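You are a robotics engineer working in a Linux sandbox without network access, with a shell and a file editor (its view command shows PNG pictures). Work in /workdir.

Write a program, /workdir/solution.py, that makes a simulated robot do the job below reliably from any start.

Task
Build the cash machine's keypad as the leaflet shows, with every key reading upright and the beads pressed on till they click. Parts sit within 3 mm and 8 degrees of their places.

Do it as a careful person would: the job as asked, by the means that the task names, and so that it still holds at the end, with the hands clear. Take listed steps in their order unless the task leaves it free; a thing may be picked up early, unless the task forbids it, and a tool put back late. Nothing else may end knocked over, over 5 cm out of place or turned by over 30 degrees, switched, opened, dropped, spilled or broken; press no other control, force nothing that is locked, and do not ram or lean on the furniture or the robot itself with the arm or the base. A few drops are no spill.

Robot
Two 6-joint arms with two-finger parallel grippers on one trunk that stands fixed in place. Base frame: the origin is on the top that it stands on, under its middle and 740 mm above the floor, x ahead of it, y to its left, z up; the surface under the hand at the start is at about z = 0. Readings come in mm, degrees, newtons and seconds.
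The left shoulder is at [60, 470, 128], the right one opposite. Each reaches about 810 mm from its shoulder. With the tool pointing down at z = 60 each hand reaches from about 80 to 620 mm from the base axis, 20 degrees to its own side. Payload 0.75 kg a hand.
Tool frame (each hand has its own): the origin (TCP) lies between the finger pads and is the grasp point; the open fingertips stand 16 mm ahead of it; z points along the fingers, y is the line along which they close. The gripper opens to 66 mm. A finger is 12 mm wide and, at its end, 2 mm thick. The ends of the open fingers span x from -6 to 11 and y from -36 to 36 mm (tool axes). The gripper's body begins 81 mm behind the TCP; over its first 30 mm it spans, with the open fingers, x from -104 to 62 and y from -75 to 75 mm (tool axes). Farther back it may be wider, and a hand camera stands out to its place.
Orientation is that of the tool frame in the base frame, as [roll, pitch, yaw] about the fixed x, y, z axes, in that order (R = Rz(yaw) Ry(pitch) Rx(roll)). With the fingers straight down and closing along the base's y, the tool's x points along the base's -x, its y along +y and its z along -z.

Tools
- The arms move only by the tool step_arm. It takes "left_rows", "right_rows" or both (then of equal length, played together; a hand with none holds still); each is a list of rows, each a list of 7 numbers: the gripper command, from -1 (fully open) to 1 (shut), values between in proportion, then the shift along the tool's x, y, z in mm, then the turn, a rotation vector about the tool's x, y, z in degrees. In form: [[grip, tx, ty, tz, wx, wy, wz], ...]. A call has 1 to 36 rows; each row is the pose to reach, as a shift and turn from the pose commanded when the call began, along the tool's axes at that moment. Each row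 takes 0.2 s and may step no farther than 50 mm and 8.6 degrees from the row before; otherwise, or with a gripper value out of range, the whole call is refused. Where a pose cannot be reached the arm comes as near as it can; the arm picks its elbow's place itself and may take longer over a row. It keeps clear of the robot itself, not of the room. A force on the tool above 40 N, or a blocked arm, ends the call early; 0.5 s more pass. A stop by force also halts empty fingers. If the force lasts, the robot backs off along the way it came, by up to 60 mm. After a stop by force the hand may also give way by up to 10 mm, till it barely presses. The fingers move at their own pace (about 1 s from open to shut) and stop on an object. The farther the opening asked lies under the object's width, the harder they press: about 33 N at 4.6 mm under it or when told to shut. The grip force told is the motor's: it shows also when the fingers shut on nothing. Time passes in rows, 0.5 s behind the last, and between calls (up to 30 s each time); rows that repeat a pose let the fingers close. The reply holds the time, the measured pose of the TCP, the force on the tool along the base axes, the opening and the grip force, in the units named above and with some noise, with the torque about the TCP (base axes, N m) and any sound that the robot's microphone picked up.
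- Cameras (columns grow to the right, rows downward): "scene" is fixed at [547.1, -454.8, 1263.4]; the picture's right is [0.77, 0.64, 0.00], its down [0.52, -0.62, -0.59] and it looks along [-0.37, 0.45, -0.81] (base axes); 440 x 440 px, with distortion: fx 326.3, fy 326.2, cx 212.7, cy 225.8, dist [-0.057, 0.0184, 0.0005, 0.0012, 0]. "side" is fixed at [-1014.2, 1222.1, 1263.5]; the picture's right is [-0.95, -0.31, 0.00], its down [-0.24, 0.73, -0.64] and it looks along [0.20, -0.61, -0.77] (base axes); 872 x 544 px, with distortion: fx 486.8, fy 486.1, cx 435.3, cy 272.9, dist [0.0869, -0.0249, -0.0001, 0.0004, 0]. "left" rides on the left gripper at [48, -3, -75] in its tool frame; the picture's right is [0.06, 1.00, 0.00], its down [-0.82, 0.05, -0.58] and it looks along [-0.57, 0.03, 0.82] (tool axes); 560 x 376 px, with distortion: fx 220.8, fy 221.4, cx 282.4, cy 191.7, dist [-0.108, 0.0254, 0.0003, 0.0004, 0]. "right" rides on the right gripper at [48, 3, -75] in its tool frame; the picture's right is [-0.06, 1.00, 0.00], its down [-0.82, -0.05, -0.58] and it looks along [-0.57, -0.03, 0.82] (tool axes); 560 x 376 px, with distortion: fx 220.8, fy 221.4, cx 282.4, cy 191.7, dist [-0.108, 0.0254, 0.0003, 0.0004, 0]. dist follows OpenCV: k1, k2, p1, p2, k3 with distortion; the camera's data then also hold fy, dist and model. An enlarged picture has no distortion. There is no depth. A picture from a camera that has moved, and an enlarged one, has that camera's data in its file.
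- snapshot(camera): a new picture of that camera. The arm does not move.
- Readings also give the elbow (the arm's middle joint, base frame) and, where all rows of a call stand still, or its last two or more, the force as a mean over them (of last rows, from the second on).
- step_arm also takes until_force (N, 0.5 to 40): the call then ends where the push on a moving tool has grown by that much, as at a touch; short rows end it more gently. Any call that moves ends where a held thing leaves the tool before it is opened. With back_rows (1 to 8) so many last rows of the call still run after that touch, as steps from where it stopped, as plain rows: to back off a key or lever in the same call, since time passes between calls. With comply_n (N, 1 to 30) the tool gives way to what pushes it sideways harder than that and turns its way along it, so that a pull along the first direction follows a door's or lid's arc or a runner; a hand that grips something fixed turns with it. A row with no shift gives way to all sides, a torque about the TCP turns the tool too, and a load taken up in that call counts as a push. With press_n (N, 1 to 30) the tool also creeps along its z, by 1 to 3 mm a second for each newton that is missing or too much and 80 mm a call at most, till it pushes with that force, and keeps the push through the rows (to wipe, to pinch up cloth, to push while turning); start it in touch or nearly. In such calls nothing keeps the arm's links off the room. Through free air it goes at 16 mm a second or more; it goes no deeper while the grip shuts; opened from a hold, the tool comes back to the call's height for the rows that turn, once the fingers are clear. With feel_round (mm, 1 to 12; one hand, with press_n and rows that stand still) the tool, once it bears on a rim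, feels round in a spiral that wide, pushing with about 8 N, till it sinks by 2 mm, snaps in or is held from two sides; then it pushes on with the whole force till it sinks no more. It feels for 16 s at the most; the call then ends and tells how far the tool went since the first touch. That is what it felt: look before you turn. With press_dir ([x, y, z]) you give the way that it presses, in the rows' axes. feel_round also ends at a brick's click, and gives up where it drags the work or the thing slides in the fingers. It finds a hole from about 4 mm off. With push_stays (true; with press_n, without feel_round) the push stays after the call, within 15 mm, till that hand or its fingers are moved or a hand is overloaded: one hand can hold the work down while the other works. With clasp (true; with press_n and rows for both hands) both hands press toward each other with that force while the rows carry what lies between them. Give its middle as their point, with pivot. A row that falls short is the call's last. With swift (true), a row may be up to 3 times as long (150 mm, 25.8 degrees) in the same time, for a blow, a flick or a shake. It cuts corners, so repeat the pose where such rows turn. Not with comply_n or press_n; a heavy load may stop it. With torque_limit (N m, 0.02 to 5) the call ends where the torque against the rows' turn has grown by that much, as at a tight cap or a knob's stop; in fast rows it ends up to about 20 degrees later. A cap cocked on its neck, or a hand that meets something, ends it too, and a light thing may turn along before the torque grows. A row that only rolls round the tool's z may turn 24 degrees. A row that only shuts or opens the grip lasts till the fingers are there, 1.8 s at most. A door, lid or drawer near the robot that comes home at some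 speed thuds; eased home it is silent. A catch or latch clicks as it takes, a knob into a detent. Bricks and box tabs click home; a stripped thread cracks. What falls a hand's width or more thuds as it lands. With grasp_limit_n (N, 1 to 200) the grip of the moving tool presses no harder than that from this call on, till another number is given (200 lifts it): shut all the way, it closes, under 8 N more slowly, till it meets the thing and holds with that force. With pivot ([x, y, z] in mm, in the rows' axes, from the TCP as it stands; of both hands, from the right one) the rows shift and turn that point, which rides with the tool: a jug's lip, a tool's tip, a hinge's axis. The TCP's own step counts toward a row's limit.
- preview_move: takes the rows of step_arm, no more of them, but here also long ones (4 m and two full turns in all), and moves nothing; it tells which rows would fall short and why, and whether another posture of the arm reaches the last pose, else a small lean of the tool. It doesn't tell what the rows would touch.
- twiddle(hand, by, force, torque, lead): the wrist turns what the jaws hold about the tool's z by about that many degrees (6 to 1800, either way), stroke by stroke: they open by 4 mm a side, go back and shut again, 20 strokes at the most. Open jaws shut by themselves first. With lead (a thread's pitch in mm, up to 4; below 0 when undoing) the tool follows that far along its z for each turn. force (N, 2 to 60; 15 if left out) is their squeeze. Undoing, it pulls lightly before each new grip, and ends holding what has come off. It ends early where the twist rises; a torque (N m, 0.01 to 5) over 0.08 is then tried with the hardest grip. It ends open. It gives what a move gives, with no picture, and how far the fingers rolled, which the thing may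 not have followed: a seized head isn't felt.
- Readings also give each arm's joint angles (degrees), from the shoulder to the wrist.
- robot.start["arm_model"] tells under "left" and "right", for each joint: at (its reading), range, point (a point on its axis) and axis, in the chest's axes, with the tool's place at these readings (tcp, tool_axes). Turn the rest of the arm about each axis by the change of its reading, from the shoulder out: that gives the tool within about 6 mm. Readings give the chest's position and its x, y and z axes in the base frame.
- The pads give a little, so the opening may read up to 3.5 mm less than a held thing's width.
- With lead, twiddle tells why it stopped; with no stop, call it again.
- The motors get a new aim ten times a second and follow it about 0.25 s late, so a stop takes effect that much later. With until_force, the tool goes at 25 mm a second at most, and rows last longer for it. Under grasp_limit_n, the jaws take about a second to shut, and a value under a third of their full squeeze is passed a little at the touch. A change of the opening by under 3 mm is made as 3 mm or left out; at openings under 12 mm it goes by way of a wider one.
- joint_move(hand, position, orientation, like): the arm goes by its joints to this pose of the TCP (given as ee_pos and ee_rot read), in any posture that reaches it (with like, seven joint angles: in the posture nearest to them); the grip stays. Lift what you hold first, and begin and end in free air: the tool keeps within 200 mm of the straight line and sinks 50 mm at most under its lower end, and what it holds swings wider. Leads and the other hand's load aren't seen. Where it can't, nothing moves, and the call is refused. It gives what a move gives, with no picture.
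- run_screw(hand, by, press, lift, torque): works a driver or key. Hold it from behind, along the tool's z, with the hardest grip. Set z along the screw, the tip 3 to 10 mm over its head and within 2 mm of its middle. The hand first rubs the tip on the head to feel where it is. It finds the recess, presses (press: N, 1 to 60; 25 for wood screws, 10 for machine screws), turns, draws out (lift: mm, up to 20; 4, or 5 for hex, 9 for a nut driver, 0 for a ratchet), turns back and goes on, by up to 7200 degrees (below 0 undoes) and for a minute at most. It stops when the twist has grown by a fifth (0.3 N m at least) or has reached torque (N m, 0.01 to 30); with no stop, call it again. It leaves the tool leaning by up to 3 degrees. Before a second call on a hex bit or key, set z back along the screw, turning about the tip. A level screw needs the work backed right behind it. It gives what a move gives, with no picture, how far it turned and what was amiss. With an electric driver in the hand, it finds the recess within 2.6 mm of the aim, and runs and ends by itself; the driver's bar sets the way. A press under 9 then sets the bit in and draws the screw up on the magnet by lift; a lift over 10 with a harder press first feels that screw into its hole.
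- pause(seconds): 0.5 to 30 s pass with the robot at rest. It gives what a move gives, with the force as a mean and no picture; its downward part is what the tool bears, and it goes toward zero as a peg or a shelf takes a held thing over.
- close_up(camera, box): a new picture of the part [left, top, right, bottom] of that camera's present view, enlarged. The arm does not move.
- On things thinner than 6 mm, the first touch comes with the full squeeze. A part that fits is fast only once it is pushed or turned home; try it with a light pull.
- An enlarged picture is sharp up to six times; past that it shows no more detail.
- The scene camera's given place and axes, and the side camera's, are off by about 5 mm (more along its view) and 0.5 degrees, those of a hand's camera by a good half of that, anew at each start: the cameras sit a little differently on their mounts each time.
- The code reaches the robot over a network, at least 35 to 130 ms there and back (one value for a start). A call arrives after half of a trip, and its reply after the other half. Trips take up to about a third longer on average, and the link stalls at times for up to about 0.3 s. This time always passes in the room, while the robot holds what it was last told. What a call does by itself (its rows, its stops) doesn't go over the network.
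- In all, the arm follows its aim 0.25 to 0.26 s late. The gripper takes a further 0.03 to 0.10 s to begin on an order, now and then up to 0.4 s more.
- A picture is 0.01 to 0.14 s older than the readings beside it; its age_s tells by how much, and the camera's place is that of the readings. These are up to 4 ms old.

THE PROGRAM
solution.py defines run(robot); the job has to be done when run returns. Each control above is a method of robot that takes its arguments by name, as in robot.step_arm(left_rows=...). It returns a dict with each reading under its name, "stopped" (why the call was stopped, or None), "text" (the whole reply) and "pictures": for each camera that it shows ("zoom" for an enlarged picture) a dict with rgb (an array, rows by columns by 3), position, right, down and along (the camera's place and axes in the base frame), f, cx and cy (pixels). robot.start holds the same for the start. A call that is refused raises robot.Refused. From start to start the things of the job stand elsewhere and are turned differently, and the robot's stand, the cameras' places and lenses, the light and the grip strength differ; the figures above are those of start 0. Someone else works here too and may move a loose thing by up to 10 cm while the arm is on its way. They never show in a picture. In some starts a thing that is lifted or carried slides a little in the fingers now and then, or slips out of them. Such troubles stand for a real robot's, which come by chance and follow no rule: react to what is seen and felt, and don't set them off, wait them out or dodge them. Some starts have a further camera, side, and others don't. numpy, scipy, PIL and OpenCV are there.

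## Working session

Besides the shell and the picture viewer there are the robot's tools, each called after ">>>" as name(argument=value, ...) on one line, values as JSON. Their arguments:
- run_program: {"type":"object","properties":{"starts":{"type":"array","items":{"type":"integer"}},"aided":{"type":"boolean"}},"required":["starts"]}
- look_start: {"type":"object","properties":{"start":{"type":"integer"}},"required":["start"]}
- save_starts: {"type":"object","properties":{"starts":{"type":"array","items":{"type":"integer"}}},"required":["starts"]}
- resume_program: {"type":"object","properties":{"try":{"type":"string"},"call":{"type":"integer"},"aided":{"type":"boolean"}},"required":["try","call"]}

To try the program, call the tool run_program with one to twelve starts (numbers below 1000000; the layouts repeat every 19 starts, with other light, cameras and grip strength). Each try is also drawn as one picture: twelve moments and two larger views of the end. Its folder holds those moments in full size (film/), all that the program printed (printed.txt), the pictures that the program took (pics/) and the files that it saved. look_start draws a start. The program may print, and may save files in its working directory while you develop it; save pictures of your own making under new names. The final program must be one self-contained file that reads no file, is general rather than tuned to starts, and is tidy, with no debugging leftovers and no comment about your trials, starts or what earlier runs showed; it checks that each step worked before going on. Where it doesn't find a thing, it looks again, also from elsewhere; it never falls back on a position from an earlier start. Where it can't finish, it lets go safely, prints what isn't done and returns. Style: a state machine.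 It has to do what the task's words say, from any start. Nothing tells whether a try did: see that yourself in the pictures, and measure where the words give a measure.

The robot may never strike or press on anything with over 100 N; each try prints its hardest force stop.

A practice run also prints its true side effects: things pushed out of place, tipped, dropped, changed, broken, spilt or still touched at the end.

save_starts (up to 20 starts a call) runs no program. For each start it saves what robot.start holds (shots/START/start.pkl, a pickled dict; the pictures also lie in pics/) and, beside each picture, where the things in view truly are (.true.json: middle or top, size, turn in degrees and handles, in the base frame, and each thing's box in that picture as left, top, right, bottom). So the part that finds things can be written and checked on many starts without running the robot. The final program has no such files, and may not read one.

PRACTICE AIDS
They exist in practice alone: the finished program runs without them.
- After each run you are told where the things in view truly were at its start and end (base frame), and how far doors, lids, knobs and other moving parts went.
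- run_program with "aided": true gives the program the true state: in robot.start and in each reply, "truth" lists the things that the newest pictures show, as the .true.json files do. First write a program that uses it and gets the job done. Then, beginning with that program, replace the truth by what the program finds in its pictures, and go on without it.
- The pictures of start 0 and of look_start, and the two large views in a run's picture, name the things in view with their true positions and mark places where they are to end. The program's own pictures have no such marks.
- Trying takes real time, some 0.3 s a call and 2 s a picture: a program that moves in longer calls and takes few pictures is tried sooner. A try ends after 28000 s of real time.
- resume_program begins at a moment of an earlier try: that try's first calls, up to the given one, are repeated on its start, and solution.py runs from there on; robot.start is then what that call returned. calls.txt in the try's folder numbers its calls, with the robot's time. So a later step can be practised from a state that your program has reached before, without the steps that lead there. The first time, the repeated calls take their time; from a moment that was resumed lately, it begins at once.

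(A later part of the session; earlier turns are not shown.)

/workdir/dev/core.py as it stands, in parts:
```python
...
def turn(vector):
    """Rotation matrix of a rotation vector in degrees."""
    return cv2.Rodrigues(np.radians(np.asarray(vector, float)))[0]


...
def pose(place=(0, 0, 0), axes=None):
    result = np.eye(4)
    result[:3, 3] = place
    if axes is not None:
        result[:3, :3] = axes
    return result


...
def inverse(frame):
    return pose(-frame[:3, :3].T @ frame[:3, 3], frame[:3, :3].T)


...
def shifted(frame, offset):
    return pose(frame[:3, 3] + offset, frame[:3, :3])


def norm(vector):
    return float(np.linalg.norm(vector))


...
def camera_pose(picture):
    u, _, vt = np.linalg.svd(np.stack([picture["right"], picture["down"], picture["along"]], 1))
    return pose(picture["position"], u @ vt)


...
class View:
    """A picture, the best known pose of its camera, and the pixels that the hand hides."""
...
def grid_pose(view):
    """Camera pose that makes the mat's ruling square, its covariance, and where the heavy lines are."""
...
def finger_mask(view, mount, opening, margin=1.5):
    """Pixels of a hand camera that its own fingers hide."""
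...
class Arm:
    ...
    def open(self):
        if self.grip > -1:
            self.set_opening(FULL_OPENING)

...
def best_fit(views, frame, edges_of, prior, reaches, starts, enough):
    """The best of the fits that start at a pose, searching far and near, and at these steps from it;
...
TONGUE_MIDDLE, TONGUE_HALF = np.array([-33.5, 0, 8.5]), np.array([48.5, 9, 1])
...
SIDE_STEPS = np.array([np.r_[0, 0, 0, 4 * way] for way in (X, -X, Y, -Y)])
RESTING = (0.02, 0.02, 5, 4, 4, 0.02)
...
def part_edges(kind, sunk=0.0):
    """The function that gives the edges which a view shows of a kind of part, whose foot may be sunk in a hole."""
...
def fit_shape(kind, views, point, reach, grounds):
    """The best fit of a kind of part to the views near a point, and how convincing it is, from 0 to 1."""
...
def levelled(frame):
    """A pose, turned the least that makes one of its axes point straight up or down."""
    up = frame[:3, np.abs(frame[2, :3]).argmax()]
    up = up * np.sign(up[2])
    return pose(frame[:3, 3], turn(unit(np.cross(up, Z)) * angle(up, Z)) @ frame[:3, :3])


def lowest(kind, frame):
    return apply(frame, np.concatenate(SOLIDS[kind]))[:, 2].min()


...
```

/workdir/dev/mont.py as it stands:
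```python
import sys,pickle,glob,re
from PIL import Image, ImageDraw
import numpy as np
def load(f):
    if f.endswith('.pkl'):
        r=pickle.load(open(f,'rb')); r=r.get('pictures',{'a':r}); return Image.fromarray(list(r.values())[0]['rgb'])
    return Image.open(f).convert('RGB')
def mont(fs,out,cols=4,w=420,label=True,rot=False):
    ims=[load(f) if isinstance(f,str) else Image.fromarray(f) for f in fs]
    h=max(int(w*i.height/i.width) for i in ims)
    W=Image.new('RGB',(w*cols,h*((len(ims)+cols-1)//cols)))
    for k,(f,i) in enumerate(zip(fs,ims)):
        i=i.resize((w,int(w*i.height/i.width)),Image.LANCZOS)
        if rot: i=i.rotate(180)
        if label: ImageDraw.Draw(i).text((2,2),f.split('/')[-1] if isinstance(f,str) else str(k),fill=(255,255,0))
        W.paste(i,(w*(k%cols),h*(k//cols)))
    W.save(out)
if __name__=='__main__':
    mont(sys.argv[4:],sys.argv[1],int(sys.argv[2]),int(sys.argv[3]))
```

View /workdir/v/a.png

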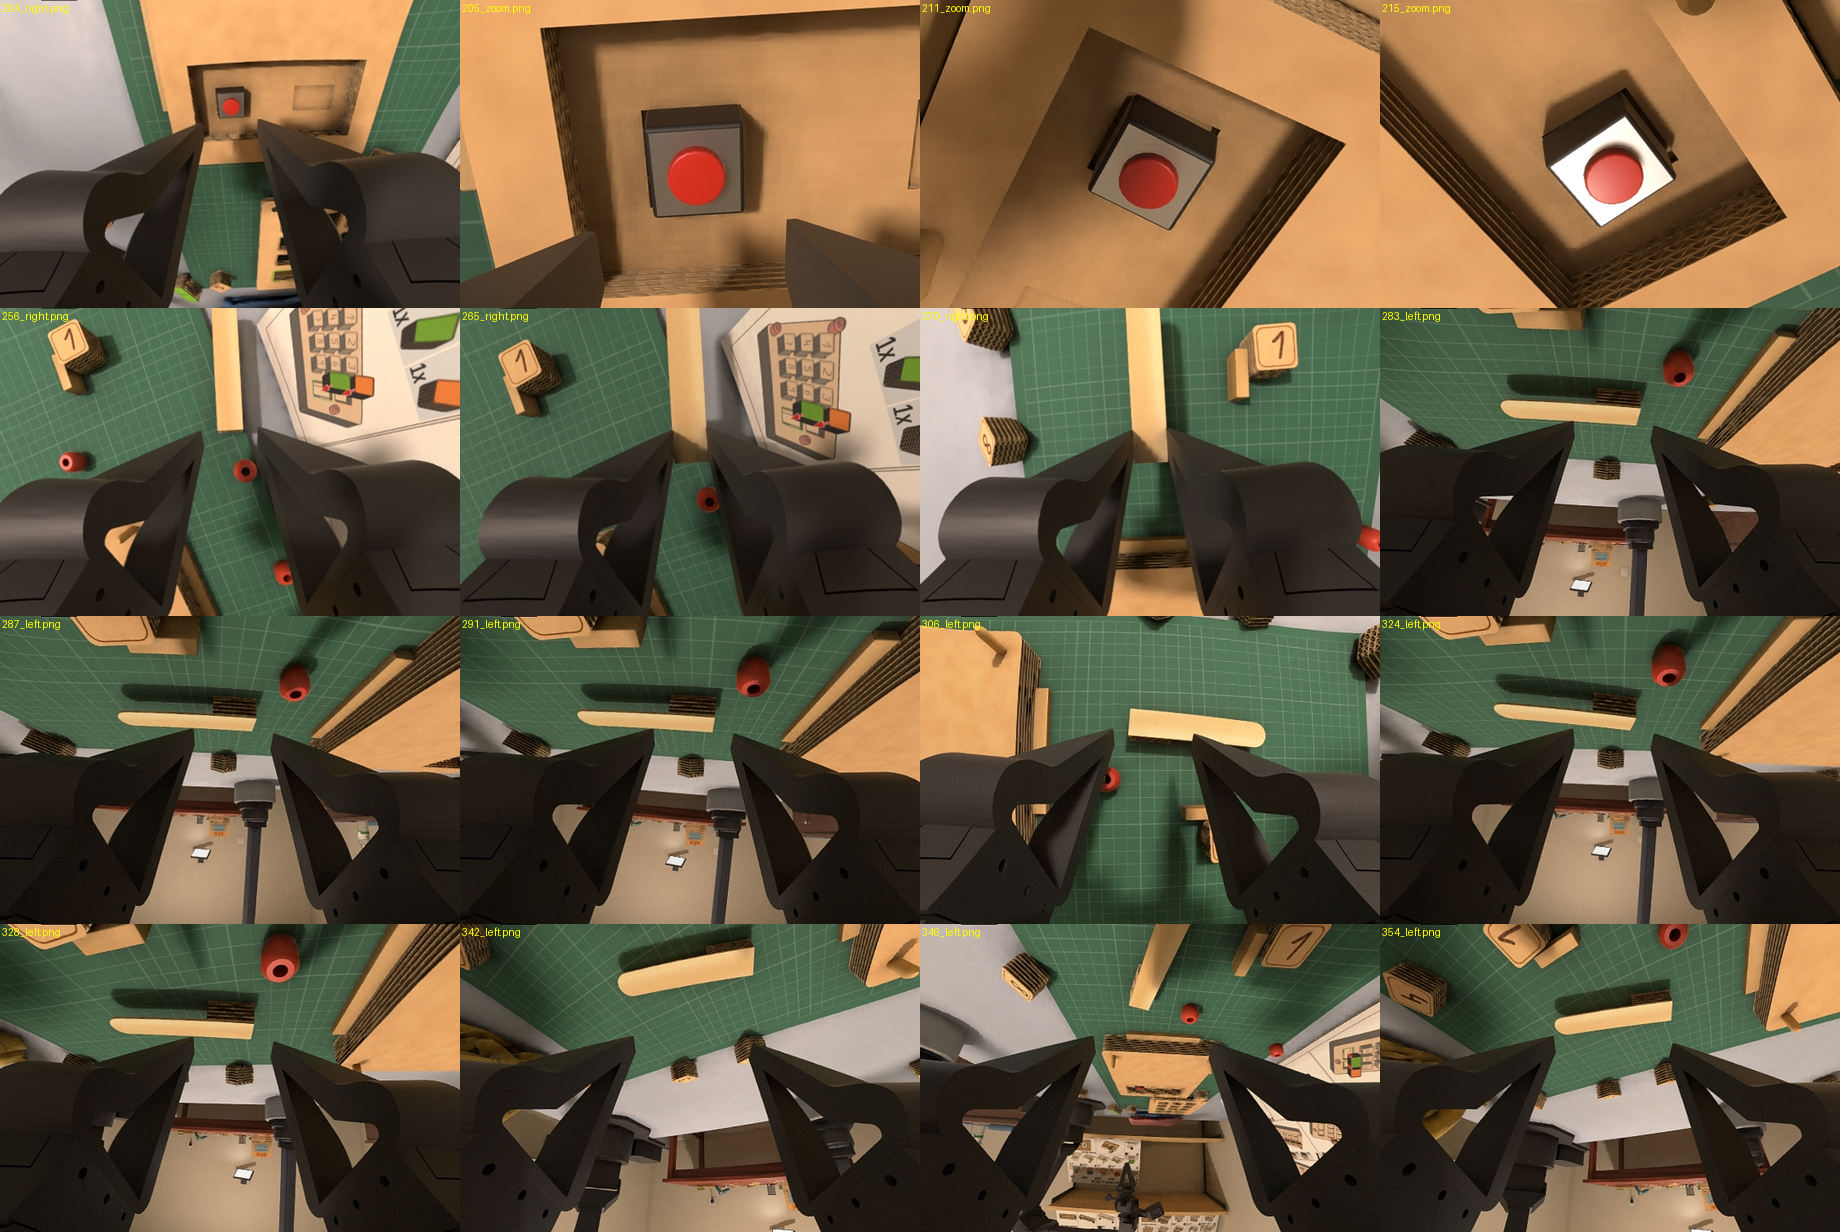

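```bash
cd /workdir; cat src/g_search.py; grep -n "^def \|^class " src/g_find.py src/f_parts.py src/e_edges.py src/c_view.py
```

```text
# ---------------------------------------------------------------- searching for card that has fallen on card

SLOPES = 8
FACES = [np.eye(3)] * 4 + [turn(way * 90) for way in (X, -X, Y, -Y)] + [turn(X * 180)]


@functools.cache
def creases(kind):
    """Points on the edges of a part, taken as boxes; with each, its edge's direction and the normals of the faces there."""
    boxes = [(0 * Z, HALF[kind], True)] + [(TONGUE_MIDDLE, TONGUE_HALF, True)] * (kind == "stick")
    if kind == "frame":
        boxes += [(seat, np.r_[HALF[kind_of(name)][:2] + PLAY, 3], False) for name, seat in KEY_SEATS.items()]
    rows = []
    for (middle, half, solid), axis, a, b in itertools.product(boxes, range(3), (-1, 1), (-1, 1)):
        along, first, second = np.roll(np.eye(3), -axis, 0) * [[1], [a], [b]]
        count = round(half[axis] / (9 if kind == "frame" else 4.5))
        if solid or (first + second)[2] > 0:
            rows += [(middle + half * (share * along + first + second), along, *((first, second) if solid else (Z, Z)))
                     for share in (2 * np.arange(count) + 1) / max(count, 1) - 1]
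    return np.moveaxis(np.array(rows), 1, 0)


def edge_distances(view, scale):
    """For each slope, how many millimetres each pixel is from an edge of that slope."""
    sigma = max(0.8, 0.5 * scale)
    layers = blur(view.grey[..., None] + 2 * (view.log - view.grey[..., None]), sigma)
    right, down = (cv2.Sobel(layers, -1, *order) * sigma for order in ((1, 0), (0, 1)))
    weak = max(130, 4000 * np.percentile(np.hypot(right, down).max(-1)[~view.hidden], 30))
    edges = cv2.Canny((1000 * right).astype(np.int16), (1000 * down).astype(np.int16), weak, 2 * weak, L2gradient=True) > 0
    edges &= morph(~view.colours.mat, cv2.MORPH_DILATE, 2) & ~view.hidden
    normal = np.arctan2(blur(2 * (right * down).sum(-1), sigma), blur((right ** 2 - down ** 2).sum(-1), sigma)) / 2
    return np.array([cv2.distanceTransform((~edges | (np.abs(np.cos(normal - np.pi * k / SLOPES)) > 0.3)).astype(np.uint8),
                                           cv2.DIST_L2, 3) for k in range(SLOPES)]) / scale


def edge_gains(view, distances, scale, tolerance):
    """What an edge of a part wins on each pixel: much by a lone edge of its slope, nothing in a pattern, a loss on the mat."""
    near = np.exp(-0.5 * (distances / tolerance) ** 2)
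    gains = near - np.array([blur(layer, 3 * tolerance * scale) for layer in near])
    gains[:, morph(view.colours.mat, cv2.MORPH_ERODE, tolerance * scale)] = -0.5
    gains[:, view.hidden] = 0
    return np.pad(gains, ((0, 0), (1, 1), (1, 1)))


def edge_scores(kind, views, gains, axes, places):
    """The mean gain of a part's visible edges, for many poses."""
    points, along, first, second = creases(kind)
    placed, ways = points @ axes.swapaxes(1, 2) + places[:, None], along @ axes.swapaxes(1, 2)
    total, weight = 0, 0
    for view, gain in zip(views, gains):
        sight = (view.eye - places)[:, None] @ axes - points
        visible = ((sight * first).sum(-1) > 0) | ((sight * second).sum(-1) > 0)
        uv = view.project(placed)
        run = view.project(placed + ways) - uv
        slope = np.round(np.arctan2(run[..., 1], run[..., 0]) * SLOPES / np.pi).astype(int) % SLOPES
        column, row = np.moveaxis(np.clip(uv + 1.5, 0, np.array(view.shape[::-1]) + 1).astype(int), -1, 0)
        total, weight = total + (gain[slope, row, column] * visible).sum(1), weight + visible.sum(1)
    return total / weight


def fallen_poses(kind, views, terrain, around, reach):
    """Poses on the terrain, within reach of a given one, in which a part's edges match the views; the best first.
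    Random poses are tried, then others ever closer round the best of them."""
    random, count = np.random.default_rng(0), 60000
    faces = np.array(FACES[:1] if kind == "frame" else FACES[:6] + FACES[8:] if kind == "stick" else FACES)
    spins = yaw_of(around) + np.where(random.random(count) < 0.6, random.normal(0, 15, count), random.uniform(0, 360, count))
    tilts = random.normal(0, 8 if kind == "frame" else 17, (count, 3)) * (1, 1, 0) * (random.random((count, 1)) < 0.7)
    axes = (Rotation.from_rotvec(tilts, degrees=True) * Rotation.from_rotvec(spins[:, None] * Z, degrees=True)).as_matrix()
    axes = axes @ faces[random.integers(len(faces), size=count)]
    places = around[:3, 3] + random.normal(0, reach / 2, (count, 3)) * (1, 1, 0)
    scales = [view.scale(around[:3, 3]) for view in views]
    distances = [edge_distances(view, scale) for view, scale in zip(views, scales)]
    size = norm(creases(kind)[0].std(0))
    for tolerance in (4.0, 3.5, 3.0, 2.5, 2.0, 1.6, 1.3, 1.0):
        gains = [edge_gains(*arguments, tolerance) for arguments in zip(views, distances, scales)]
        scores = []
        for first in range(0, len(axes), 4000):
            some = np.s_[first:first + 4000]
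            gap = terrain.clearance(creases(kind)[0] @ axes[some].swapaxes(1, 2) + places[some, None], 0)
            places[some, 2] -= gap if len(axes) == count else gap - gap.clip(-FRAME_THICKNESS, PEG_HEIGHT)
            scores += list(edge_scores(kind, views, gains, axes[some], places[some]))
        order = np.argsort(scores)[::-1]
        cells = np.round(np.c_[places, size * axes[:, :, 0], size * axes[:, :, 2]][order] / (3 * tolerance))
        best = order[np.sort(np.unique(cells, axis=0, return_index=True)[1])[:int(150 * tolerance)]]
        found = [(scores[index], pose(places[index], axes[index])) for index in best]
        steps = random.normal(0, 0.7 * tolerance, (len(best), 24, 6)) * random.random((len(best), 24, 1)) * 1.5
        steps[:, 0] = 0
        axes = Rotation.from_rotvec(steps[..., :3].reshape(-1, 3) / size).as_matrix() @ axes[best].repeat(24, 0)
        places = places[best].repeat(24, 0) + steps[..., 3:].reshape(-1, 3)
    return found


def fit_frame(views, frame):
    """Of the frame's poses that have the square holes much where a given one has some, the fit with the most support."""
    rivals = [frame @ flat(*(KEY_SEATS[name][:2]), 0, yaw) @ pose(-KEY_SEATS["5"])
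              for name in "123456789" for yaw in range(0, 360, 90)]
    fits = [fit_edges(views, rival, frame_edges, (3, 3, 3, 3, 3, 3), (3, 1.5, 1.0)) for rival in rivals]
    return max(fits, key=lambda fit: fit.support * min(fit.seen, 0.4))


def fit_switch(views, frame):
    """Of the switch's poses that have the body much where a given one has it, the fit that has the button on red."""
    def redness(fit):
        return max((lookup(view.colours.red.astype(np.float32), view.project(apply(fit.pose, ring(4, 9)))).mean()
                    for view in views if apply(inverse(fit.pose), view.eye)[2] > 9), default=0)

    fits = [fit_edges(views, frame @ pose(axes=face), part_edges("switch"), (6, 6, 6, 3, 3, 3), (4, 2.5, 1.5, 1.0, 0.6))
            for face in FACES[3:]]
    return max(fits, key=lambda fit: fit.support + 0.5 * redness(fit))


def fit_fallen(kind, views, terrain, around):
    """The best fit of a part that has fallen from a pose."""
    guesses = []
    for _, frame in fallen_poses(kind, views, terrain, around, 60):
        if len(guesses) < 25 and all(norm(step_to(frame, other) * (0.3, 0.3, 0.3, 1, 1, 1)) > 5 for other in guesses):
            guesses.append(frame)
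    fits = [fit_edges(views, frame, part_edges(kind), (4, 4, 4, 3, 3, 3), (3, 2, 1.2, 0.8, 0.5)) for frame in guesses]
    fits.sort(key=lambda fit: -fit.support * min(fit.seen, 0.4))
    log('   fallen', kind, [round(float(fit.support), 2) for fit in fits[:6]])  #dbg
    if fit_rivals := {"stick": fit_stick, "frame": fit_frame, "switch": fit_switch}.get(kind):
        fits = [fit_rivals(views, fit.pose) for fit in fits[:3]]
    return max(fits, key=lambda fit: fit.support)
src/g_find.py:38:def outline(view, frame, solids, spacing=1.5):
src/g_find.py:59:def part_edges(kind, sunk=0.0):
src/g_find.py:80:def quadrangles(view, point, radius):
src/g_find.py:100:def four_corners(contour):
src/g_find.py:124:def face_poses(view, corners, half):
src/g_find.py:135:def face_patch(view, frame, kind):
src/g_find.py:142:def glyph(name):
src/g_find.py:147:def read_face(view, frame, kind):
src/g_find.py:157:def keys_in(view, point, radius):
src/g_find.py:176:def resting_axes(kind):
src/g_find.py:195:def painted(kind, frame, eye):
src/g_find.py:205:def paints(view, point):
src/g_find.py:215:def colour_match(view, kind, frame):
src/g_find.py:225:def is_bare_mat(view, kind, frame):
src/g_find.py:231:def shape_guesses(kind, views, point, reach, grounds):
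src/g_find.py:260:def fit_shape(kind, views, point, reach, grounds):
src/g_find.py:270:def refit(views, kind, frame, prior, starts=SIDE_STEPS, sunk=0.0):
src/g_find.py:278:def stick_ends(view, frame):
src/g_find.py:283:def fit_stick(views, frame):
src/g_find.py:296:def levelled(frame):
src/g_find.py:303:def lowest(kind, frame):
src/g_find.py:307:def at_rest(views, kind, frame, levels):
src/g_find.py:324:def is_level(kind, frame):
src/g_find.py:328:def fit_lying(views, kind, frame, levels):
src/g_find.py:340:def narrow_end(views, frame):
src/f_parts.py:23:def kind_of(name):
src/f_parts.py:27:def seat_of(name):
src/f_parts.py:39:def ring(radius, height, count=12):
src/f_parts.py:43:def rounded(half, radius, height):
src/f_parts.py:49:def block(half, radius, chamfer, rise):
src/f_parts.py:66:class Part:
src/f_parts.py:81:def base_edges(view=None, frame=None):
src/f_parts.py:86:def frame_marks():
src/f_parts.py:95:def frame_edges(view=None, frame=None):
src/e_edges.py:8:class Edges:
src/e_edges.py:23:def segment(start, end, across, look, spacing=2.0):
src/e_edges.py:31:def rectangle(middle, half, look, corner=0.0, spacing=2.0):
src/e_edges.py:40:def circle(middle, radius, look, count=20):
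src/e_edges.py:46:def find_edges(view, frame, edges, reach):
src/e_edges.py:86:class Fit:
src/e_edges.py:93:def fit_edges(views, frame, edges_of, prior, reaches, anchor=None):
src/e_edges.py:112:def best_fit(views, frame, edges_of, prior, reaches, starts, enough):
src/e_edges.py:125:def finger_edges(opening):
src/e_edges.py:138:def fit_mount(arm, views):
src/c_view.py:8:def camera_pose(picture):
src/c_view.py:13:def blur(image, sigma):
src/c_view.py:17:def disc(radius):
src/c_view.py:22:def morph(mask, operation, radius):
src/c_view.py:26:def lookup(image, uv, outside=0.0):
src/c_view.py:36:class View:
src/c_view.py:121:class Colours:
src/c_view.py:139:def grid_pose(view):
src/c_view.py:183:def _grid_equations(camera, spots, relief, absolute):
```

```bash
cd /workdir; cat src/l_scout.py
```

```text
# ---------------------------------------------------------------- learning what lies where

KIT = {"key": 9, "cancel": 1, "confirm": 1, "switch": 1, "stick": 1, "bead": 3, "frame": 1}
CONVINCING = 0.42


class Scout:
    """Keeps the bench's list of parts true to what the cameras show."""

    def __init__(self, hands, bench):
        self.hands, self.bench = hands, bench
        self.rounds = 0
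        self.red_spots = []

    def missing(self):
        return [kind for kind, count in KIT.items() if sum(part.kind == kind for part in self.bench.parts) < count]

    def survey(self):
        """Charts the bench anew; returns whether the mat and the base are known."""
        views = self.hands.survey((0, 45, -45)[self.rounds % 3])
        self.rounds += 1
        self.bench.map_plates([view for view in views if view.registered] or views)
        if self.bench.base is None:
            return False
        self.bench.map_loose_things(views)
        self.red_spots = self.bench.red_spots(views)
        log('  red spots', *self.red_spots)  #dbg
        return True

    def inspect_leads(self):
        """Looks closely at each unexplained patch until no part is missing."""
        visited = []
        while set(self.missing()) - {"frame"}:
            leads = [spot for spot, _ in self.bench.leads() if all(norm(spot - other) > 22 for other in visited)]
            if not leads:
                return
            busy = self.hands.busy
            here = busy.tool[:2, 3] if busy else np.zeros(2)
            spot = min(leads, key=lambda spot: norm(spot - here) + 300 * bool(busy and busy.sign * spot[1] < -20))
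            visited.append(spot)
            self.identify(np.r_[spot, self.bench.ground(spot) + 10], True)

    def inspect_keypad(self):
        """Looks all over the base for parts that have fallen on it."""
        grid = [apply(self.bench.base, (x, y, 12)) for x, y in ((35, -60), (-35, -60), (-35, 0), (35, 0), (35, 60), (-35, 60))]
        for point in self.red_spots + grid:
            if set(self.missing()) - {"frame"}:
                self.identify(point)

    def relocate(self, part, fell=False):
        """Forgets a part and looks for it where it was last. On card its colour is no help, so its edges are traced."""
        self.bench.parts = [other for other in self.bench.parts if other is not part]
        middle = np.concatenate(part.solids()).mean(0)
        point = np.r_[middle[:2], self.bench.levels(middle)[0] + 10]
        self.bench.fallen = point if fell else None
        if part.kind != "frame":
            self.identify(point)
        if part.kind == "frame" or part.kind != "bead" and self.bench.on_card(point, 70 * fell):
            for spin in (0, 60, 30):
                if part.kind in self.missing():
                    self._trace(part, point, spin)

    def _trace(self, lost, point, spin):
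        views, wide = [], lost.kind == "frame"
        for bearing in range(spin, 360, 120):
            with contextlib.suppress(Trouble):
                toward = unit(turn(Z * bearing) @ X + (3 if wide else 1.2) * Z)
                views.append(self.hands.look_at(point, 70, toward, 120 * wide)[0 if wide else 1])
        if len(views) > 1:
            fit = fit_fallen(lost.kind, views, self.bench.terrain(caution=0), lost.pose)
            log('   traced', fit.support, fit.seen, fit.pose[:3, 3])  #dbg
            show(views[-1], lost.kind, fit.pose)  #dbg
            if fit.support > (0.52 if lost.kind == "stick" else 0.62) and fit.seen > 0.5:
                self.add(self._part_at(lost.kind, fit.pose, views, views))

    def add(self, part):
        """Enters a part that was seen, in place of what was known of it; returns False for a seated one."""
        for other in self.bench.parts:
            if other.seated and (other.kind == part.kind and norm(other.place - part.place) < 8 or other.name == part.name):
                return False
        self.bench.parts = [other for other in self.bench.parts if other.seated or not (
            part.name and other.name == part.name or other.kind == part.kind and norm(other.place - part.place) < 14)]
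        self.bench.parts.append(part)
        self.bench.explain(part)
        log('  found', part.kind, part.name, part.place, 'yaw', yaw_of(part.pose), 'tilt', angle(part.pose[:3, 2], Z))  #dbg
        return True

    def identify(self, point, charted=False):
        """Looks at a spot from up to three sides and enters the part that lies there; returns whether there is one."""
        log(' identify', point)  #dbg
        wides, closes, toward, levels = [], [], None, self.bench.levels(point)
        for _ in range(3):
            try:
                wide, close = self.hands.look_at(point, 45, toward)
            except Trouble:
                return False
            wides.append(wide)
            closes.append(close)
            keys = keys_in(close, point, 38)
            for key in keys:
                key.pose = at_rest([close], key.kind, key.pose, levels)
            if any([self.add(key) and norm((key.place - point)[:2]) < HALF[key.kind][0] + 8 for key in keys]):
                return True
            show(close)  #dbg
            if charted and all(norm(spot - point[:2]) > 18 for spot, _ in self.bench.leads()):
                return False
            if len(closes) > 1 and (part := self._by_shape(wides, closes, point, levels)):
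                self.add(part)
                return True
            toward = unit(turn(Z * 120 * len(closes)) @ unit((closes[0].eye - point) * (1, 1, 0)) + 1.2 * Z)
        return False

    def _by_shape(self, wides, closes, point, levels):
        options = []
        for kind, pair in itertools.product(set(self.missing()) - {"frame"}, itertools.combinations(range(len(closes)), 2)):
            views = [(wides if kind == "stick" else closes)[index] for index in pair]
            merit, fit = fit_shape(kind, views, point, 45 if kind == "stick" else 20, levels)
            if merit > CONVINCING and all(norm(fit.pose[:3, 3] - part.place) > 15 for part in self.bench.parts):
                options.append((merit, kind, fit.pose, views))
        log('   shapes', [(kind, round(merit, 2)) for merit, kind, _, _ in options])  #dbg
        if not options:
            return None
        _, kind, frame, views = max(options, key=lambda option: option[0])
        if kind == "stick":
            views = views + self._look_across(frame)
            frame = fit_stick(views, frame).pose
        show(views[-1], kind, frame)  #dbg
        return self._part_at(kind, frame, views, closes)

    def _part_at(self, kind, frame, views, closes):
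        """The part whose outline has been fitted to some views, the right way up."""
        part = Part(kind, at_rest(views, kind, frame, self.bench.levels(frame[:3, 3])), None if kind in ("key", "bead") else kind)
        if kind in PEN_INSET:
            self._find_face(part, closes)
        if kind == "bead" and abs(part.pose[2, 2]) < 0.7:
            self._find_top(part, closes)
        return part

    def _look_across(self, frame):
        """Views of the whole stick from both its sides, which tell its ends apart."""
        views, across = [], unit(np.cross(frame[:3, 0], Z))
        for side in (1, -1):
            with contextlib.suppress(Trouble):
                views.append(self.hands.look_at(apply(frame, TONGUE_MIDDLE), 60, unit(side * across + 1.3 * Z))[1])
        return views

    def _find_top(self, part, views):
        """Turns the pose of a bead that lies on its side so that the narrow face is at its top end."""
        evidence = narrow_end(views, part.pose)
        for side in (1, -1):
            if abs(evidence) < 0.1:
                evidence += self.look_for_top(part.pose, side * np.cross(part.pose[:3, 2], Z) + 2 * Z)
        log('   narrow end', evidence)  #dbg
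        if evidence < 0:
            part.pose = part.pose @ OVER

    def look_for_top(self, frame, toward):
        """What one more look, from a direction, tells of a bead's narrow end."""
        with contextlib.suppress(Trouble):
            views = self.hands.look_at(frame[:3, 3], 26, unit(toward))[1:]
            if fit := refit(views, "bead", frame, (5, 5, 5, 3, 3, 2)):
                return narrow_end(views, fit.pose)
        return 0.0

    def _find_face(self, part, views):
        """Turns the pose of a key whose face was not read so that its face is at the right end."""
        ends = [part.pose, part.pose @ OVER]

        def facing(view, end):
            return float(unit(view.eye - part.place) @ end[:3, 2])

        for end in ends:
            if abs(end[2, 2]) < 0.7 and max(facing(view, end) for view in views) < 0.55:
                with contextlib.suppress(Trouble):
                    views = views + [self.hands.look_at(part.place, 35, unit(end[:3, 2] + 0.9 * Z))[1]]
            for view in views:
                if facing(view, end) > 0.35 and (fit := refit([view], part.kind, end, (3, 3, 4, 2, 2, 2))):
                    score, name, frame = read_face(view, fit.pose, part.kind)
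                    log('   face', name, score, facing(view, end))  #dbg
                    if score > 0.62:
                        part.pose, part.name = pose(part.place, frame[:3, :3]), name
                        return
        part.pose = min(ends, key=lambda end: max(facing(view, end) for view in views))
```

```bash
cd /workdir; sed -n 170,349p src/g_find.py; sed -n 36,62p src/c_view.py; sed -n 84,124p src/e_edges.py; sed -n 1,22p src/f_parts.py; sed -n 50,80p src/f_parts.py
```

```text
    for _, key in sorted(found, key=lambda entry: -entry[0]):
        if all(key.name != other.name and angle(key.place - view.eye, other.place - view.eye) > 4 for other in keys):
            keys.append(key)
    return keys


def resting_axes(kind):
    """Attitudes in which a part may lie on the bench."""
    def spun(axes, period, step=15):
        return [turn(Z * yaw) @ axes for yaw in range(0, period, step)]

    if kind == "bead":
        return [np.eye(3)] + spun(turn(X * 90), 180, 30)
    if kind == "switch":
        leaning = [turn(way * 24) @ axes for way in (X, -X, Y, -Y) for axes in spun(np.eye(3), 90)]
        return spun(np.eye(3), 90) + spun(turn(X * 90), 360) + leaning
    if kind == "stick":
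        return [axes for tilt in (0 * X, 15 * Y, -13 * Y, 90 * X, -90 * X, 180 * X) for axes in spun(turn(tilt), 360, 8)]
    lying = spun(turn(X * 90), 180, 12)
    return lying + (spun(np.eye(3), 90) if kind == "key" else spun(turn(Y * 90), 180, 12) + spun(np.eye(3), 180))


WARM, RED, BLACK, PLAIN = range(4)


def painted(kind, frame, eye):
    """Convex pieces of a part with their colours, those at the back first."""
    sight = apply(inverse(frame), eye)
    if kind == "switch":
        body, button = (SOLIDS[kind][0], BLACK), (SOLIDS[kind][1], RED)
        plate = CORNERS * (PLATE_HALF, PLATE_HALF, 0) + PLATE_TOP * Z, PLAIN
        return [body, plate, button] if sight[2] > 6 else [button, body]
    return [(solid, RED if kind == "bead" else WARM) for solid in SOLIDS[kind]]


def paints(view, point):
    """Masks of card, red and dark in a view, as they show near a point."""
    colours = view.colours
    card = morph(colours.warm & ~colours.red | colours.lime, cv2.MORPH_CLOSE, 1.2 * view.scale(point))
    around = view.cover(point + CORNERS * (40, 40, 0)) & ~view.hidden
    usual = np.percentile(colours.light[around], 65) if around.any() else 0
    dark = (colours.light < usual * np.where(colours.mat, 0.38, 0.68)) & ~card & ~colours.red
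    return np.dstack([card, colours.red, dark]).astype(np.float32)


def colour_match(view, kind, frame):
    """The share of a part's silhouette that has the colours it should have."""
    masks, labels = paints(view, frame[:3, 3]), np.full(view.shape, PLAIN)
    for solid, colour in painted(kind, frame, view.eye):
        labels[view.cover(apply(frame, solid))] = colour
    shares = [masks[shown, colour].mean() for colour in (WARM, RED, BLACK)
              if (shown := (labels == colour) & ~view.hidden).sum() > 20]
    return float(max(shares, default=0.0))


def is_bare_mat(view, kind, frame):
    """Whether a view shows the mat, whose ruling can pass for edges, where a part should be."""
    shown = view.cover(*(apply(frame, solid) for solid in SOLIDS[kind])) & ~view.hidden
    return kind != "frame" and view.colours.mat[shown].sum() > 0.4 * shown.sum()


def shape_guesses(kind, views, point, reach, grounds):
    """Resting poses near a point, with how well their silhouettes match the views' colours; the best first."""
    cell, half = (1.5, 48) if kind == "stick" else (1.0, 26 + int(HALF[kind][0]))
    cells = int(reach / cell)
    ticks = np.arange(-half - cells, half + cells + 1) * cell
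    level = point + np.dstack([*np.meshgrid(ticks, ticks, indexing="ij"), np.zeros((len(ticks),) * 2)])
    maps = [np.where(view.free(uv)[..., None], lookup(paints(view, point), uv), np.float32(0.3))
            for view in views for uv in [view.project(level)]]
    middle = np.concatenate(SOLIDS[kind]).mean(0)
    guesses = []
    for axes, ground in itertools.product(resting_axes(kind), grounds):
        frame = pose((*(point - axes @ middle)[:2], ground - lowest(kind, pose(axes=axes))), axes)
        score = np.zeros((2 * cells + 1,) * 2)
        for view, masks in zip(views, maps):
            labels = np.full((2 * half + 1,) * 2, 255, np.uint8)
            for solid, colour in painted(kind, frame, view.eye):
                rays = apply(frame, solid) - view.eye
                spots = (view.eye + rays * (point[2] - view.eye[2]) / rays[:, 2:] - point)[:, 1::-1] / cell + half
                cv2.fillConvexPoly(labels, cv2.convexHull(np.round(8 * spots).astype(np.int32)), colour, shift=3)
            band = morph(labels < 255, cv2.MORPH_DILATE, 3) & (labels == 255) | (labels == PLAIN)
            shown = [colour for colour in (WARM, RED, BLACK) if (labels == colour).any()]
            for colour in shown:
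                pattern = (labels == colour) / (labels == colour).sum() - band / band.sum()
                score += cv2.matchTemplate(masks[..., colour], pattern.astype(np.float32), cv2.TM_CCORR) / len(shown)
        best = np.unravel_index(np.argmax(score), score.shape)
        guesses.append((float(score.max()) / len(views), shifted(frame, (*(np.array(best) - cells) * cell, 0))))
    return sorted(guesses, key=lambda guess: -guess[0])


def fit_shape(kind, views, point, reach, grounds):
    """The best fit of a kind of part to the views near a point, and how convincing it is, from 0 to 1."""
    options = []
    for score, frame in shape_guesses(kind, views, point, reach, grounds)[:12]:
        if score > 0.4:
            fit = fit_edges(views, frame, part_edges(kind), (6, 6, 8, 3, 3, 1.5), (2.5, 1.5, 1.0, 0.6))
            options.append((score * fit.support, fit))
    return max(options, key=lambda option: option[0], default=(0.0, None))


def refit(views, kind, frame, prior, starts=SIDE_STEPS, sunk=0.0):
    """Fit of a part that should be close to a pose, tried from several starts, or None if the views do not show it."""
    best = best_fit(views, frame, part_edges(kind, sunk), prior, (3, 2, 1.2, 0.8, 0.5), starts, 0.85)
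    log('   refit', kind, best.support, best.seen, colour_match(views[-1], kind, best.pose), step_to(best.pose, frame))  #dbg
    show(views[-1], kind, best.pose)  #dbg
    return best if best.support > 0.55 and best.seen > 0.3 and not is_bare_mat(views[-1], kind, best.pose) else None


def stick_ends(view, frame):
    edges = part_edges("stick")(view, frame)
    return edges[np.abs(edges.points[:, 0] + 45) > 29]


def fit_stick(views, frame):
    """Of the stick's poses that have the tongue or the block much where a given one has it, the fit whose ends match best."""
    turns = [(TONGUE_MIDDLE, way * 180) for way in (0 * X, X, Y, Z)] + [(0 * X, X * roll) for roll in (90, -90, 180)]
    fits = []
    for (pivot, vector), shift in itertools.product(turns, (0, -8, 8, -16, 16)):
        rival = frame @ pose(pivot + shift * X, turn(vector)) @ pose(-pivot)
        fit = fit_edges(views, rival, part_edges("stick"), (6, 6, 6, 5, 5, 5), (4, 2.5, 1.5, 1.0, 0.6))
        fit.support *= fit_edges(views, fit.pose, stick_ends, (0.3,) * 6, (0.6,)).support
        fits.append(fit)
    log('   stick', [round(float(max(f.support for f in fits[k:k + 5])), 2) for k in range(0, 35, 5)])  #dbg
    return max(fits, key=lambda fit: fit.support)


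def levelled(frame):
    """A pose, turned the least that makes one of its axes point straight up or down."""
    up = frame[:3, np.abs(frame[2, :3]).argmax()]
    up = up * np.sign(up[2])
    return pose(frame[:3, 3], turn(unit(np.cross(up, Z)) * angle(up, Z)) @ frame[:3, :3])


def lowest(kind, frame):
    return apply(frame, np.concatenate(SOLIDS[kind]))[:, 2].min()


def at_rest(views, kind, frame, levels):
    """A fitted pose, made exactly level and set on a ground if it nearly is so, or if the views agree better with that."""
    if kind == "bead":
        side = unit(np.cross(Z, frame[:3, 2]) + 1e-6 * Y)
        frame = pose(frame[:3, 3], np.c_[np.cross(side, frame[:3, 2]), side, frame[:3, 2]])
    level = levelled(frame)
    tilt = norm(step_to(level, frame))
    if tilt > 15:
        return frame
    edges_of, sight = part_edges(kind), frame[:3, 3] - views[-1].eye
    options = [(fit_edges(views, frame, edges_of, (0.02,) * 6, (0.6,)).support, frame)]
    for drop in np.subtract(levels, lowest(kind, level)):
        fit = best_fit(views, shifted(level, sight * drop / sight[2]), edges_of, RESTING, (1.5, 1.0, 0.6), SIDE_STEPS / 2, 0.85)
        options.append((fit.support + (abs(drop) < 3 and tilt < (12 if kind == "bead" else 6)), fit.pose))
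    return max(options, key=lambda option: option[0])[1]


def is_level(kind, frame):
    return np.abs(frame[2, :3]).max() > 0.99999 or kind == "bead" and abs(frame[2, 2]) < 0.005


def fit_lying(views, kind, frame, levels):
    """The pose of a loose part that should be close to a given one, or None. One that lay level likely still does."""
    fit = refit(views, kind, frame, RESTING) if is_level(kind, frame) else None
    if fit is None or fit.support < 0.8:
        free = refit(views, kind, frame, (3, 3, 5, 4, 4, 1.5))
        if free and (fit is None or free.support > fit.support + 0.08):
            fit = free
    if fit is None or fit.support < 0.9 and kind != "frame" and colour_match(views[-1], kind, fit.pose) < 0.5:
        return None
    return fit.pose if kind == "bead" or is_level(kind, fit.pose) else at_rest(views, kind, fit.pose, levels)


def narrow_end(views, frame):
    """How clearly the views from a bead's side show its narrow face at the top end of a pose (below 0: at the other end)."""
    def misfit(view, end):
        edges_of = part_edges("bead")
        end = fit_edges([view], end, edges_of, (6, 6, 8, 2, 2, 2), (1.2, 0.8, 0.5)).pose
        _, miss, found, in_sight = find_edges(view, end, edges_of(view, end), 0.8)
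        return math.sqrt(np.where(found & in_sight, np.minimum(miss ** 2, 0.16), 0.16).mean())

    return sum(misfit(view, frame @ OVER) - misfit(view, frame) for view in views
               if abs(unit(view.eye - frame[:3, 3]) @ frame[:3, 2]) < 0.55)
class View:
    """A picture, the best known pose of its camera, and the pixels that the hand hides."""

    def __init__(self, picture, camera):
        self.rgb = picture["rgb"].astype(np.float32)
        self.shape = self.rgb.shape[:2]
        self.focal = np.array([picture["f"], picture.get("fy", picture["f"])])
        self.centre = np.array([picture["cx"], picture["cy"]]) - 0.5
        self.lens = np.array(picture.get("dist", np.zeros(5)), float)
        self.camera = camera
        self.hidden = np.zeros(self.shape, bool)
        self.registered = False
        self._cache = {}

    @property
    def eye(self):
        return self.camera[:3, 3]

    def local(self, points):
        return (np.asarray(points, float) - self.eye) @ self.camera[:3, :3]

    def project(self, points):
        local = self.local(points)
        xy = local[..., :2] / np.maximum(local[..., 2:], 1e-3)
        if self.lens.any():
            k1, k2, p1, p2, _ = self.lens
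            x, y = np.moveaxis(np.clip(xy, -4, 4), -1, 0)

@dataclass
class Fit:
    pose: np.ndarray
    support: float
    seen: float
    covariance: np.ndarray = None


def fit_edges(views, frame, edges_of, prior, reaches, anchor=None):
    """Moves a pose until its edges lie on those of the pictures. edges_of(view, pose) gives the visible
    edges; prior is the covariance (or the spreads) of the pose about the anchor, or about where it starts."""
    anchor = frame if anchor is None else anchor
    stiffness = np.linalg.inv(prior) if np.ndim(prior) == 2 else np.diag(1 / np.square(np.array(prior, float)))
    for reach in reaches:
        parts = [find_edges(view, frame, edges_of(view, frame), reach) for view in views]
        design, miss, found, in_sight = (np.concatenate(column) for column in zip(*parts))
        pull, step = stiffness @ step_to(anchor, frame), np.zeros(6)
        grain = max(0.15, 0.35 / min(view.scale(frame[:3, 3]) for view in views))
        for spread in np.geomspace(reach, max(reach / 5, grain), 5):
            weights = found / (1 + ((miss - design @ step) / spread) ** 2) ** 2 / max(grain, reach / 8) ** 2
            normal = design.T @ (design * weights[:, None]) + stiffness
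            step = np.linalg.solve(normal, design.T @ (weights * miss) + pull)
        frame = nudged(frame, step)
    agreeing = found & (np.abs(miss - design @ step) < 2.5 * grain)
    return Fit(frame, agreeing.sum() / max(in_sight.sum(), 1), in_sight.mean(), np.linalg.inv(normal))


def best_fit(views, frame, edges_of, prior, reaches, starts, enough):
    """The best of the fits that start at a pose, searching far and near, and at these steps from it;
    one with enough support ends the search."""
    best = fit_edges(views, frame, edges_of, prior, reaches)
    for start, searches in [(np.zeros(6), reaches[-2:])] + [(start, reaches) for start in starts]:
        if best.support > enough:
            break
        fit = fit_edges(views, nudged(frame, start), edges_of, prior, searches, frame)
        if fit.support > best.support + 0.03:
            best = fit
    return best



# ---------------------------------------------------------------- the kit (as drawn in the leaflet)

HALF = {"key": (13, 13, 10.5), "cancel": (20, 15, 10.5), "confirm": (26, 15, 10.5), "switch": (10, 10, 6),
        "stick": (15, 9, 7.5), "bead": (8.5, 8.5, 7.5), "frame": (76, 102, 3)}
HALF = {kind: np.array(half, float) for kind, half in HALF.items()}
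CORNERS = np.array(list(itertools.product((-1, 1), repeat=3)), float)
TONGUE_MIDDLE, TONGUE_HALF = np.array([-33.5, 0, 8.5]), np.array([48.5, 9, 1])
BASE_TOP = 32.0
FRAME_RACK, FRAME_THICKNESS = 20.0, 6.0
POCKET_MIDDLE, POCKET_HALF = np.array([0, -55.0, 0]), np.array([57.8, 26.9])
POCKET_DEPTH, RECESS_DEPTH = 15.0, 3.0
PEGS = np.array([(62.0, 91, 0), (-62, 91, 0), (0, -92, 0)])
PEG_HEIGHT = 17.0
PLAY = 0.6
KEY_PITCH = 38.0
KEY_SEATS = {str(n + 1): np.array([KEY_PITCH * (1 - n // 3), 66 - KEY_PITCH * (n % 3), 0]) for n in range(9)}
KEY_SEATS.update(confirm=np.array([-25.0, -56, 0]), cancel=np.array([31.0, -56, 0]))
RECESSES = {"switch": np.array([-32.0, -56, -POCKET_DEPTH]), "stick": np.array([32.0, -56, -POCKET_DEPTH])}
ORDER = ["switch", "stick", "frame", "bead 1", "bead 2", "bead 3", *KEY_SEATS]


    """A block with rounded corners whose lower edges are taken off."""
    return np.concatenate([rounded(half, radius, half[2]), rounded(half, radius, rise - half[2]),
                           rounded(half - chamfer, max(radius - chamfer, 0.1), -half[2])])


SOLIDS = {kind: [block(HALF[kind], 3.0, 0.8, 2.5)] for kind in ("key", "cancel", "confirm")}
SOLIDS["frame"] = [block(HALF["frame"], 3.0, 0.0, 1.0)]
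SOLIDS["switch"] = [block(HALF["switch"], 0.8, 0.7, 0.8), np.r_[ring(6, 6), ring(6, 9)]]
SOLIDS["stick"] = [CORNERS * HALF["stick"], TONGUE_MIDDLE + np.concatenate(
    [rounded(TONGUE_HALF, radius, height)[part] for radius, part in ((8.9, np.s_[:6]), (0.1, np.s_[6:])) for height in (-1, 1)])]
SOLIDS["bead"] = [np.concatenate([ring(r, z, 24) for r, z in ((5.55, 7.5), (8.45, 4.5), (8.45, -5.4), (6.9, -7.5))])]
BASE_SOLID = CORNERS * (76, 102, 12) - Z * 12
OVER = pose(axes=turn(X * 180))


@dataclass(eq=False)
class Part:
    """A piece of the kit. Its pose is that of the middle of its block, with z up and x ahead when it is seated."""
    kind: str
    pose: np.ndarray
    name: str = None
    seated: bool = False

    @property
    def place(self):
        return self.pose[:3, 3]

    def solids(self, frame=None):
        return [apply(self.pose if frame is None else frame, solid) for solid in SOLIDS[self.kind]]
```

```bash
cd /workdir/dev; cat > rv.py <<'E'
import sys,json; sys.path.insert(0,'/workdir/dev')
from core import *
from PIL import Image
np.set_printoptions(precision=2,suppress=True,linewidth=170)
def pic(run,name):
    f='/workdir/runs/%s/pics/%s'%(run,name)
    p=json.load(open(f+'.json')); p['rgb']=np.array(Image.open(f+'.png').convert('RGB')); return p
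def pair(run,n,side,opening=40):
    "whole and zoom views of a real run, registered by the mat up to whole cells"
    p,z=pic(run,'%03d_%s'%(n,side)),pic(run,'%03d_zoom'%(n+1))
    given=camera_pose(p); w=View(p,given)
    mount=pose((47.7,3.1*(1 if side=='right' else -1),-81.3),Rotation.from_euler('xyz',(-35.1,0,93.45 if side=='right' else 86.55),degrees=True).as_matrix())
    w.hidden=finger_mask(w,mount,opening,3)
    g=grid_pose(w)
    if g:
        cam=g[0].copy(); cam[:2,3]+=np.round((given[:2,3]-cam[:2,3])/10)*10; w.camera=cam
    v=View(z,w.camera@inverse(given)@camera_pose(z)); v.hidden=finger_mask(v,mount,opening,3)
    return [w,v],bool(g)
E
cat > /tmp/t5.py <<'E'
import sys; sys.path.insert(0,'/workdir/dev')
from rv import *
import core
core.log=lambda *a:None; core.show=lambda *a,**k:None
run='033_start254'
for n,side,op,pt in ((256,'right',32,(510,90,18)),(283,'left',44,(322,95,18)),(291,'left',44,(322,95,18)),(306,'left',44,(322,95,18)),(324,'left',44,(322,95,18))):
    views,ok=pair(run,n,side,op)
    merit,fit=fit_shape('stick',views[:1],np.array(pt,float),45,[8])
    if fit is None: print(n,'none'); continue
    frame=fit.pose
    print(n,ok,round(merit,2),frame[:3,3],'x',frame[:3,0],'z',frame[:3,2])
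    out=[]
    for roll in (0,90,180,-90):
        best=None
        for pivot in (TONGUE_MIDDLE,0*X):
            r=frame@pose(pivot,turn(X*roll))@pose(-pivot); r=levelled(r)
            sight=r[:3,3]-views[0].eye; r=shifted(r,sight*(8-lowest('stick',r))/sight[2])
            for prior in (RESTING,(3,3,5,4,4,1.5)):
                f=best_fit(views,r,part_edges('stick'),prior,(3,2,1.2,0.8,0.5),SIDE_STEPS,0.85)
                if best is None or f.support>best.support: best=f
        out.append('z%s %.2f'%(best.pose[:3,2].round(1),best.support))
    print('   ',out)
E
python3 /tmp/t5.py; cd ..; P=runs/033_start254/pics; python3 dev/mont.py v/a.png 4 460 $P/257_zoom.png $P/266_zoom.png $P/271_zoom.png $P/284_zoom.png
```

```text
256 True 0.78 [511.09  95.86  16.65] x [ 0.29  0.96 -0.01] z [-0.04  0.02  1.  ]
    ['z[0. 0. 1.] 0.92', 'z[ 0.9 -0.3 -0.2] 0.59', 'z[-0.1 -0.1 -1. ] 0.81', 'z[-0.9  0.3 -0.3] 0.62']
283 True 0.82 [322.45  79.52  15.27] x [-0. -1. -0.] z [-0.02 -0.    1.  ]
    ['z[-0. -0.  1.] 0.98', 'z[-1.  0.  0.] 0.93', 'z[ 0.2 -0.  -1. ] 0.80', 'z[ 1.  -0.  -0.2] 0.77']
291 True 0.84 [312.12  79.5   15.1 ] x [-0.01 -1.   -0.  ] z [-0.03 -0.    1.  ]
    ['z[-0. -0.  1.] 1.00', 'z[-1.   0.  -0.3] 0.90', 'z[ 0. -0. -1.] 0.87', 'z[ 1.  -0.  -0.1] 0.86']
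306 True 0.66 [309.25  77.54  14.34] x [-0.08 -1.   -0.02] z [ 0.04 -0.02  1.  ]
    ['z[ 0. -0.  1.] 0.90', 'z[-1.   0.1  0. ] 0.64', 'z[-0.1  0.1 -1. ] 0.83', 'z[ 1.  -0.1 -0.1] 0.65']
324 True 0.79 [305.04  76.91  15.39] x [-0.18 -0.98 -0.  ] z [-0.03  0.    1.  ]
    ['z[-0.  0.  1.] 0.98', 'z[-1.   0.2 -0.2] 0.88', 'z[-0.1  0.1 -1. ] 0.85', 'z[ 1.  -0.2 -0.1] 0.84']
```

View /workdir/v/a.png

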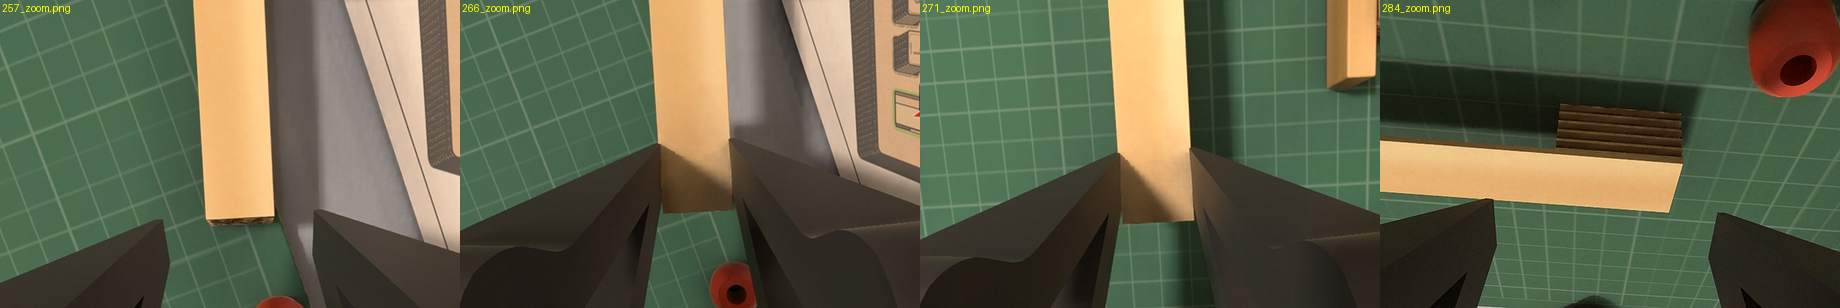

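```bash
cd /workdir/dev; cat > /tmp/t6.py <<'E'
import sys; sys.path.insert(0,'/workdir/dev')
from rv import *
import core,glob,os
core.log=lambda *a:print(*a); core.show=lambda *a,**k:None
run='033_start254'
fs=sorted(glob.glob('/workdir/runs/%s/pics/*_zoom.json'%run))
L=[]
for f in fs:
    n=int(os.path.basename(f).split('_')[0])
    if n>170: continue
    p=json.load(open(f)); e=np.array(p['position']); a=np.array(p['along']); t=e+a*(18-e[2])/a[2]
    if norm(t[:2]-(505,65))<60:
        side='left' if os.path.exists(f.replace('%03d_zoom'%n,'%03d_left'%(n-1))) else 'right'
        print(n,side,e,t); L.append((n-1,side))
V=[pair(run,n,s,66) for n,s in L]; print([ok for _,ok in V])
import pickle; pickle.dump((L,[v for v,_ in V]),open('/tmp/v254.pkl','wb'))
print(' '.join('runs/%s/pics/%03d_zoom.png'%(run,n+1) for n,s in L),file=open('/tmp/l.txt','w'))
E
python3 /tmp/t6.py; cd ..; python3 dev/mont.py v/a.png 4 460 $(cat /tmp/l.txt)
```

```text
119 left [530.6  71.6 184. ] [486.42  75.6   18.  ]
[True]
```

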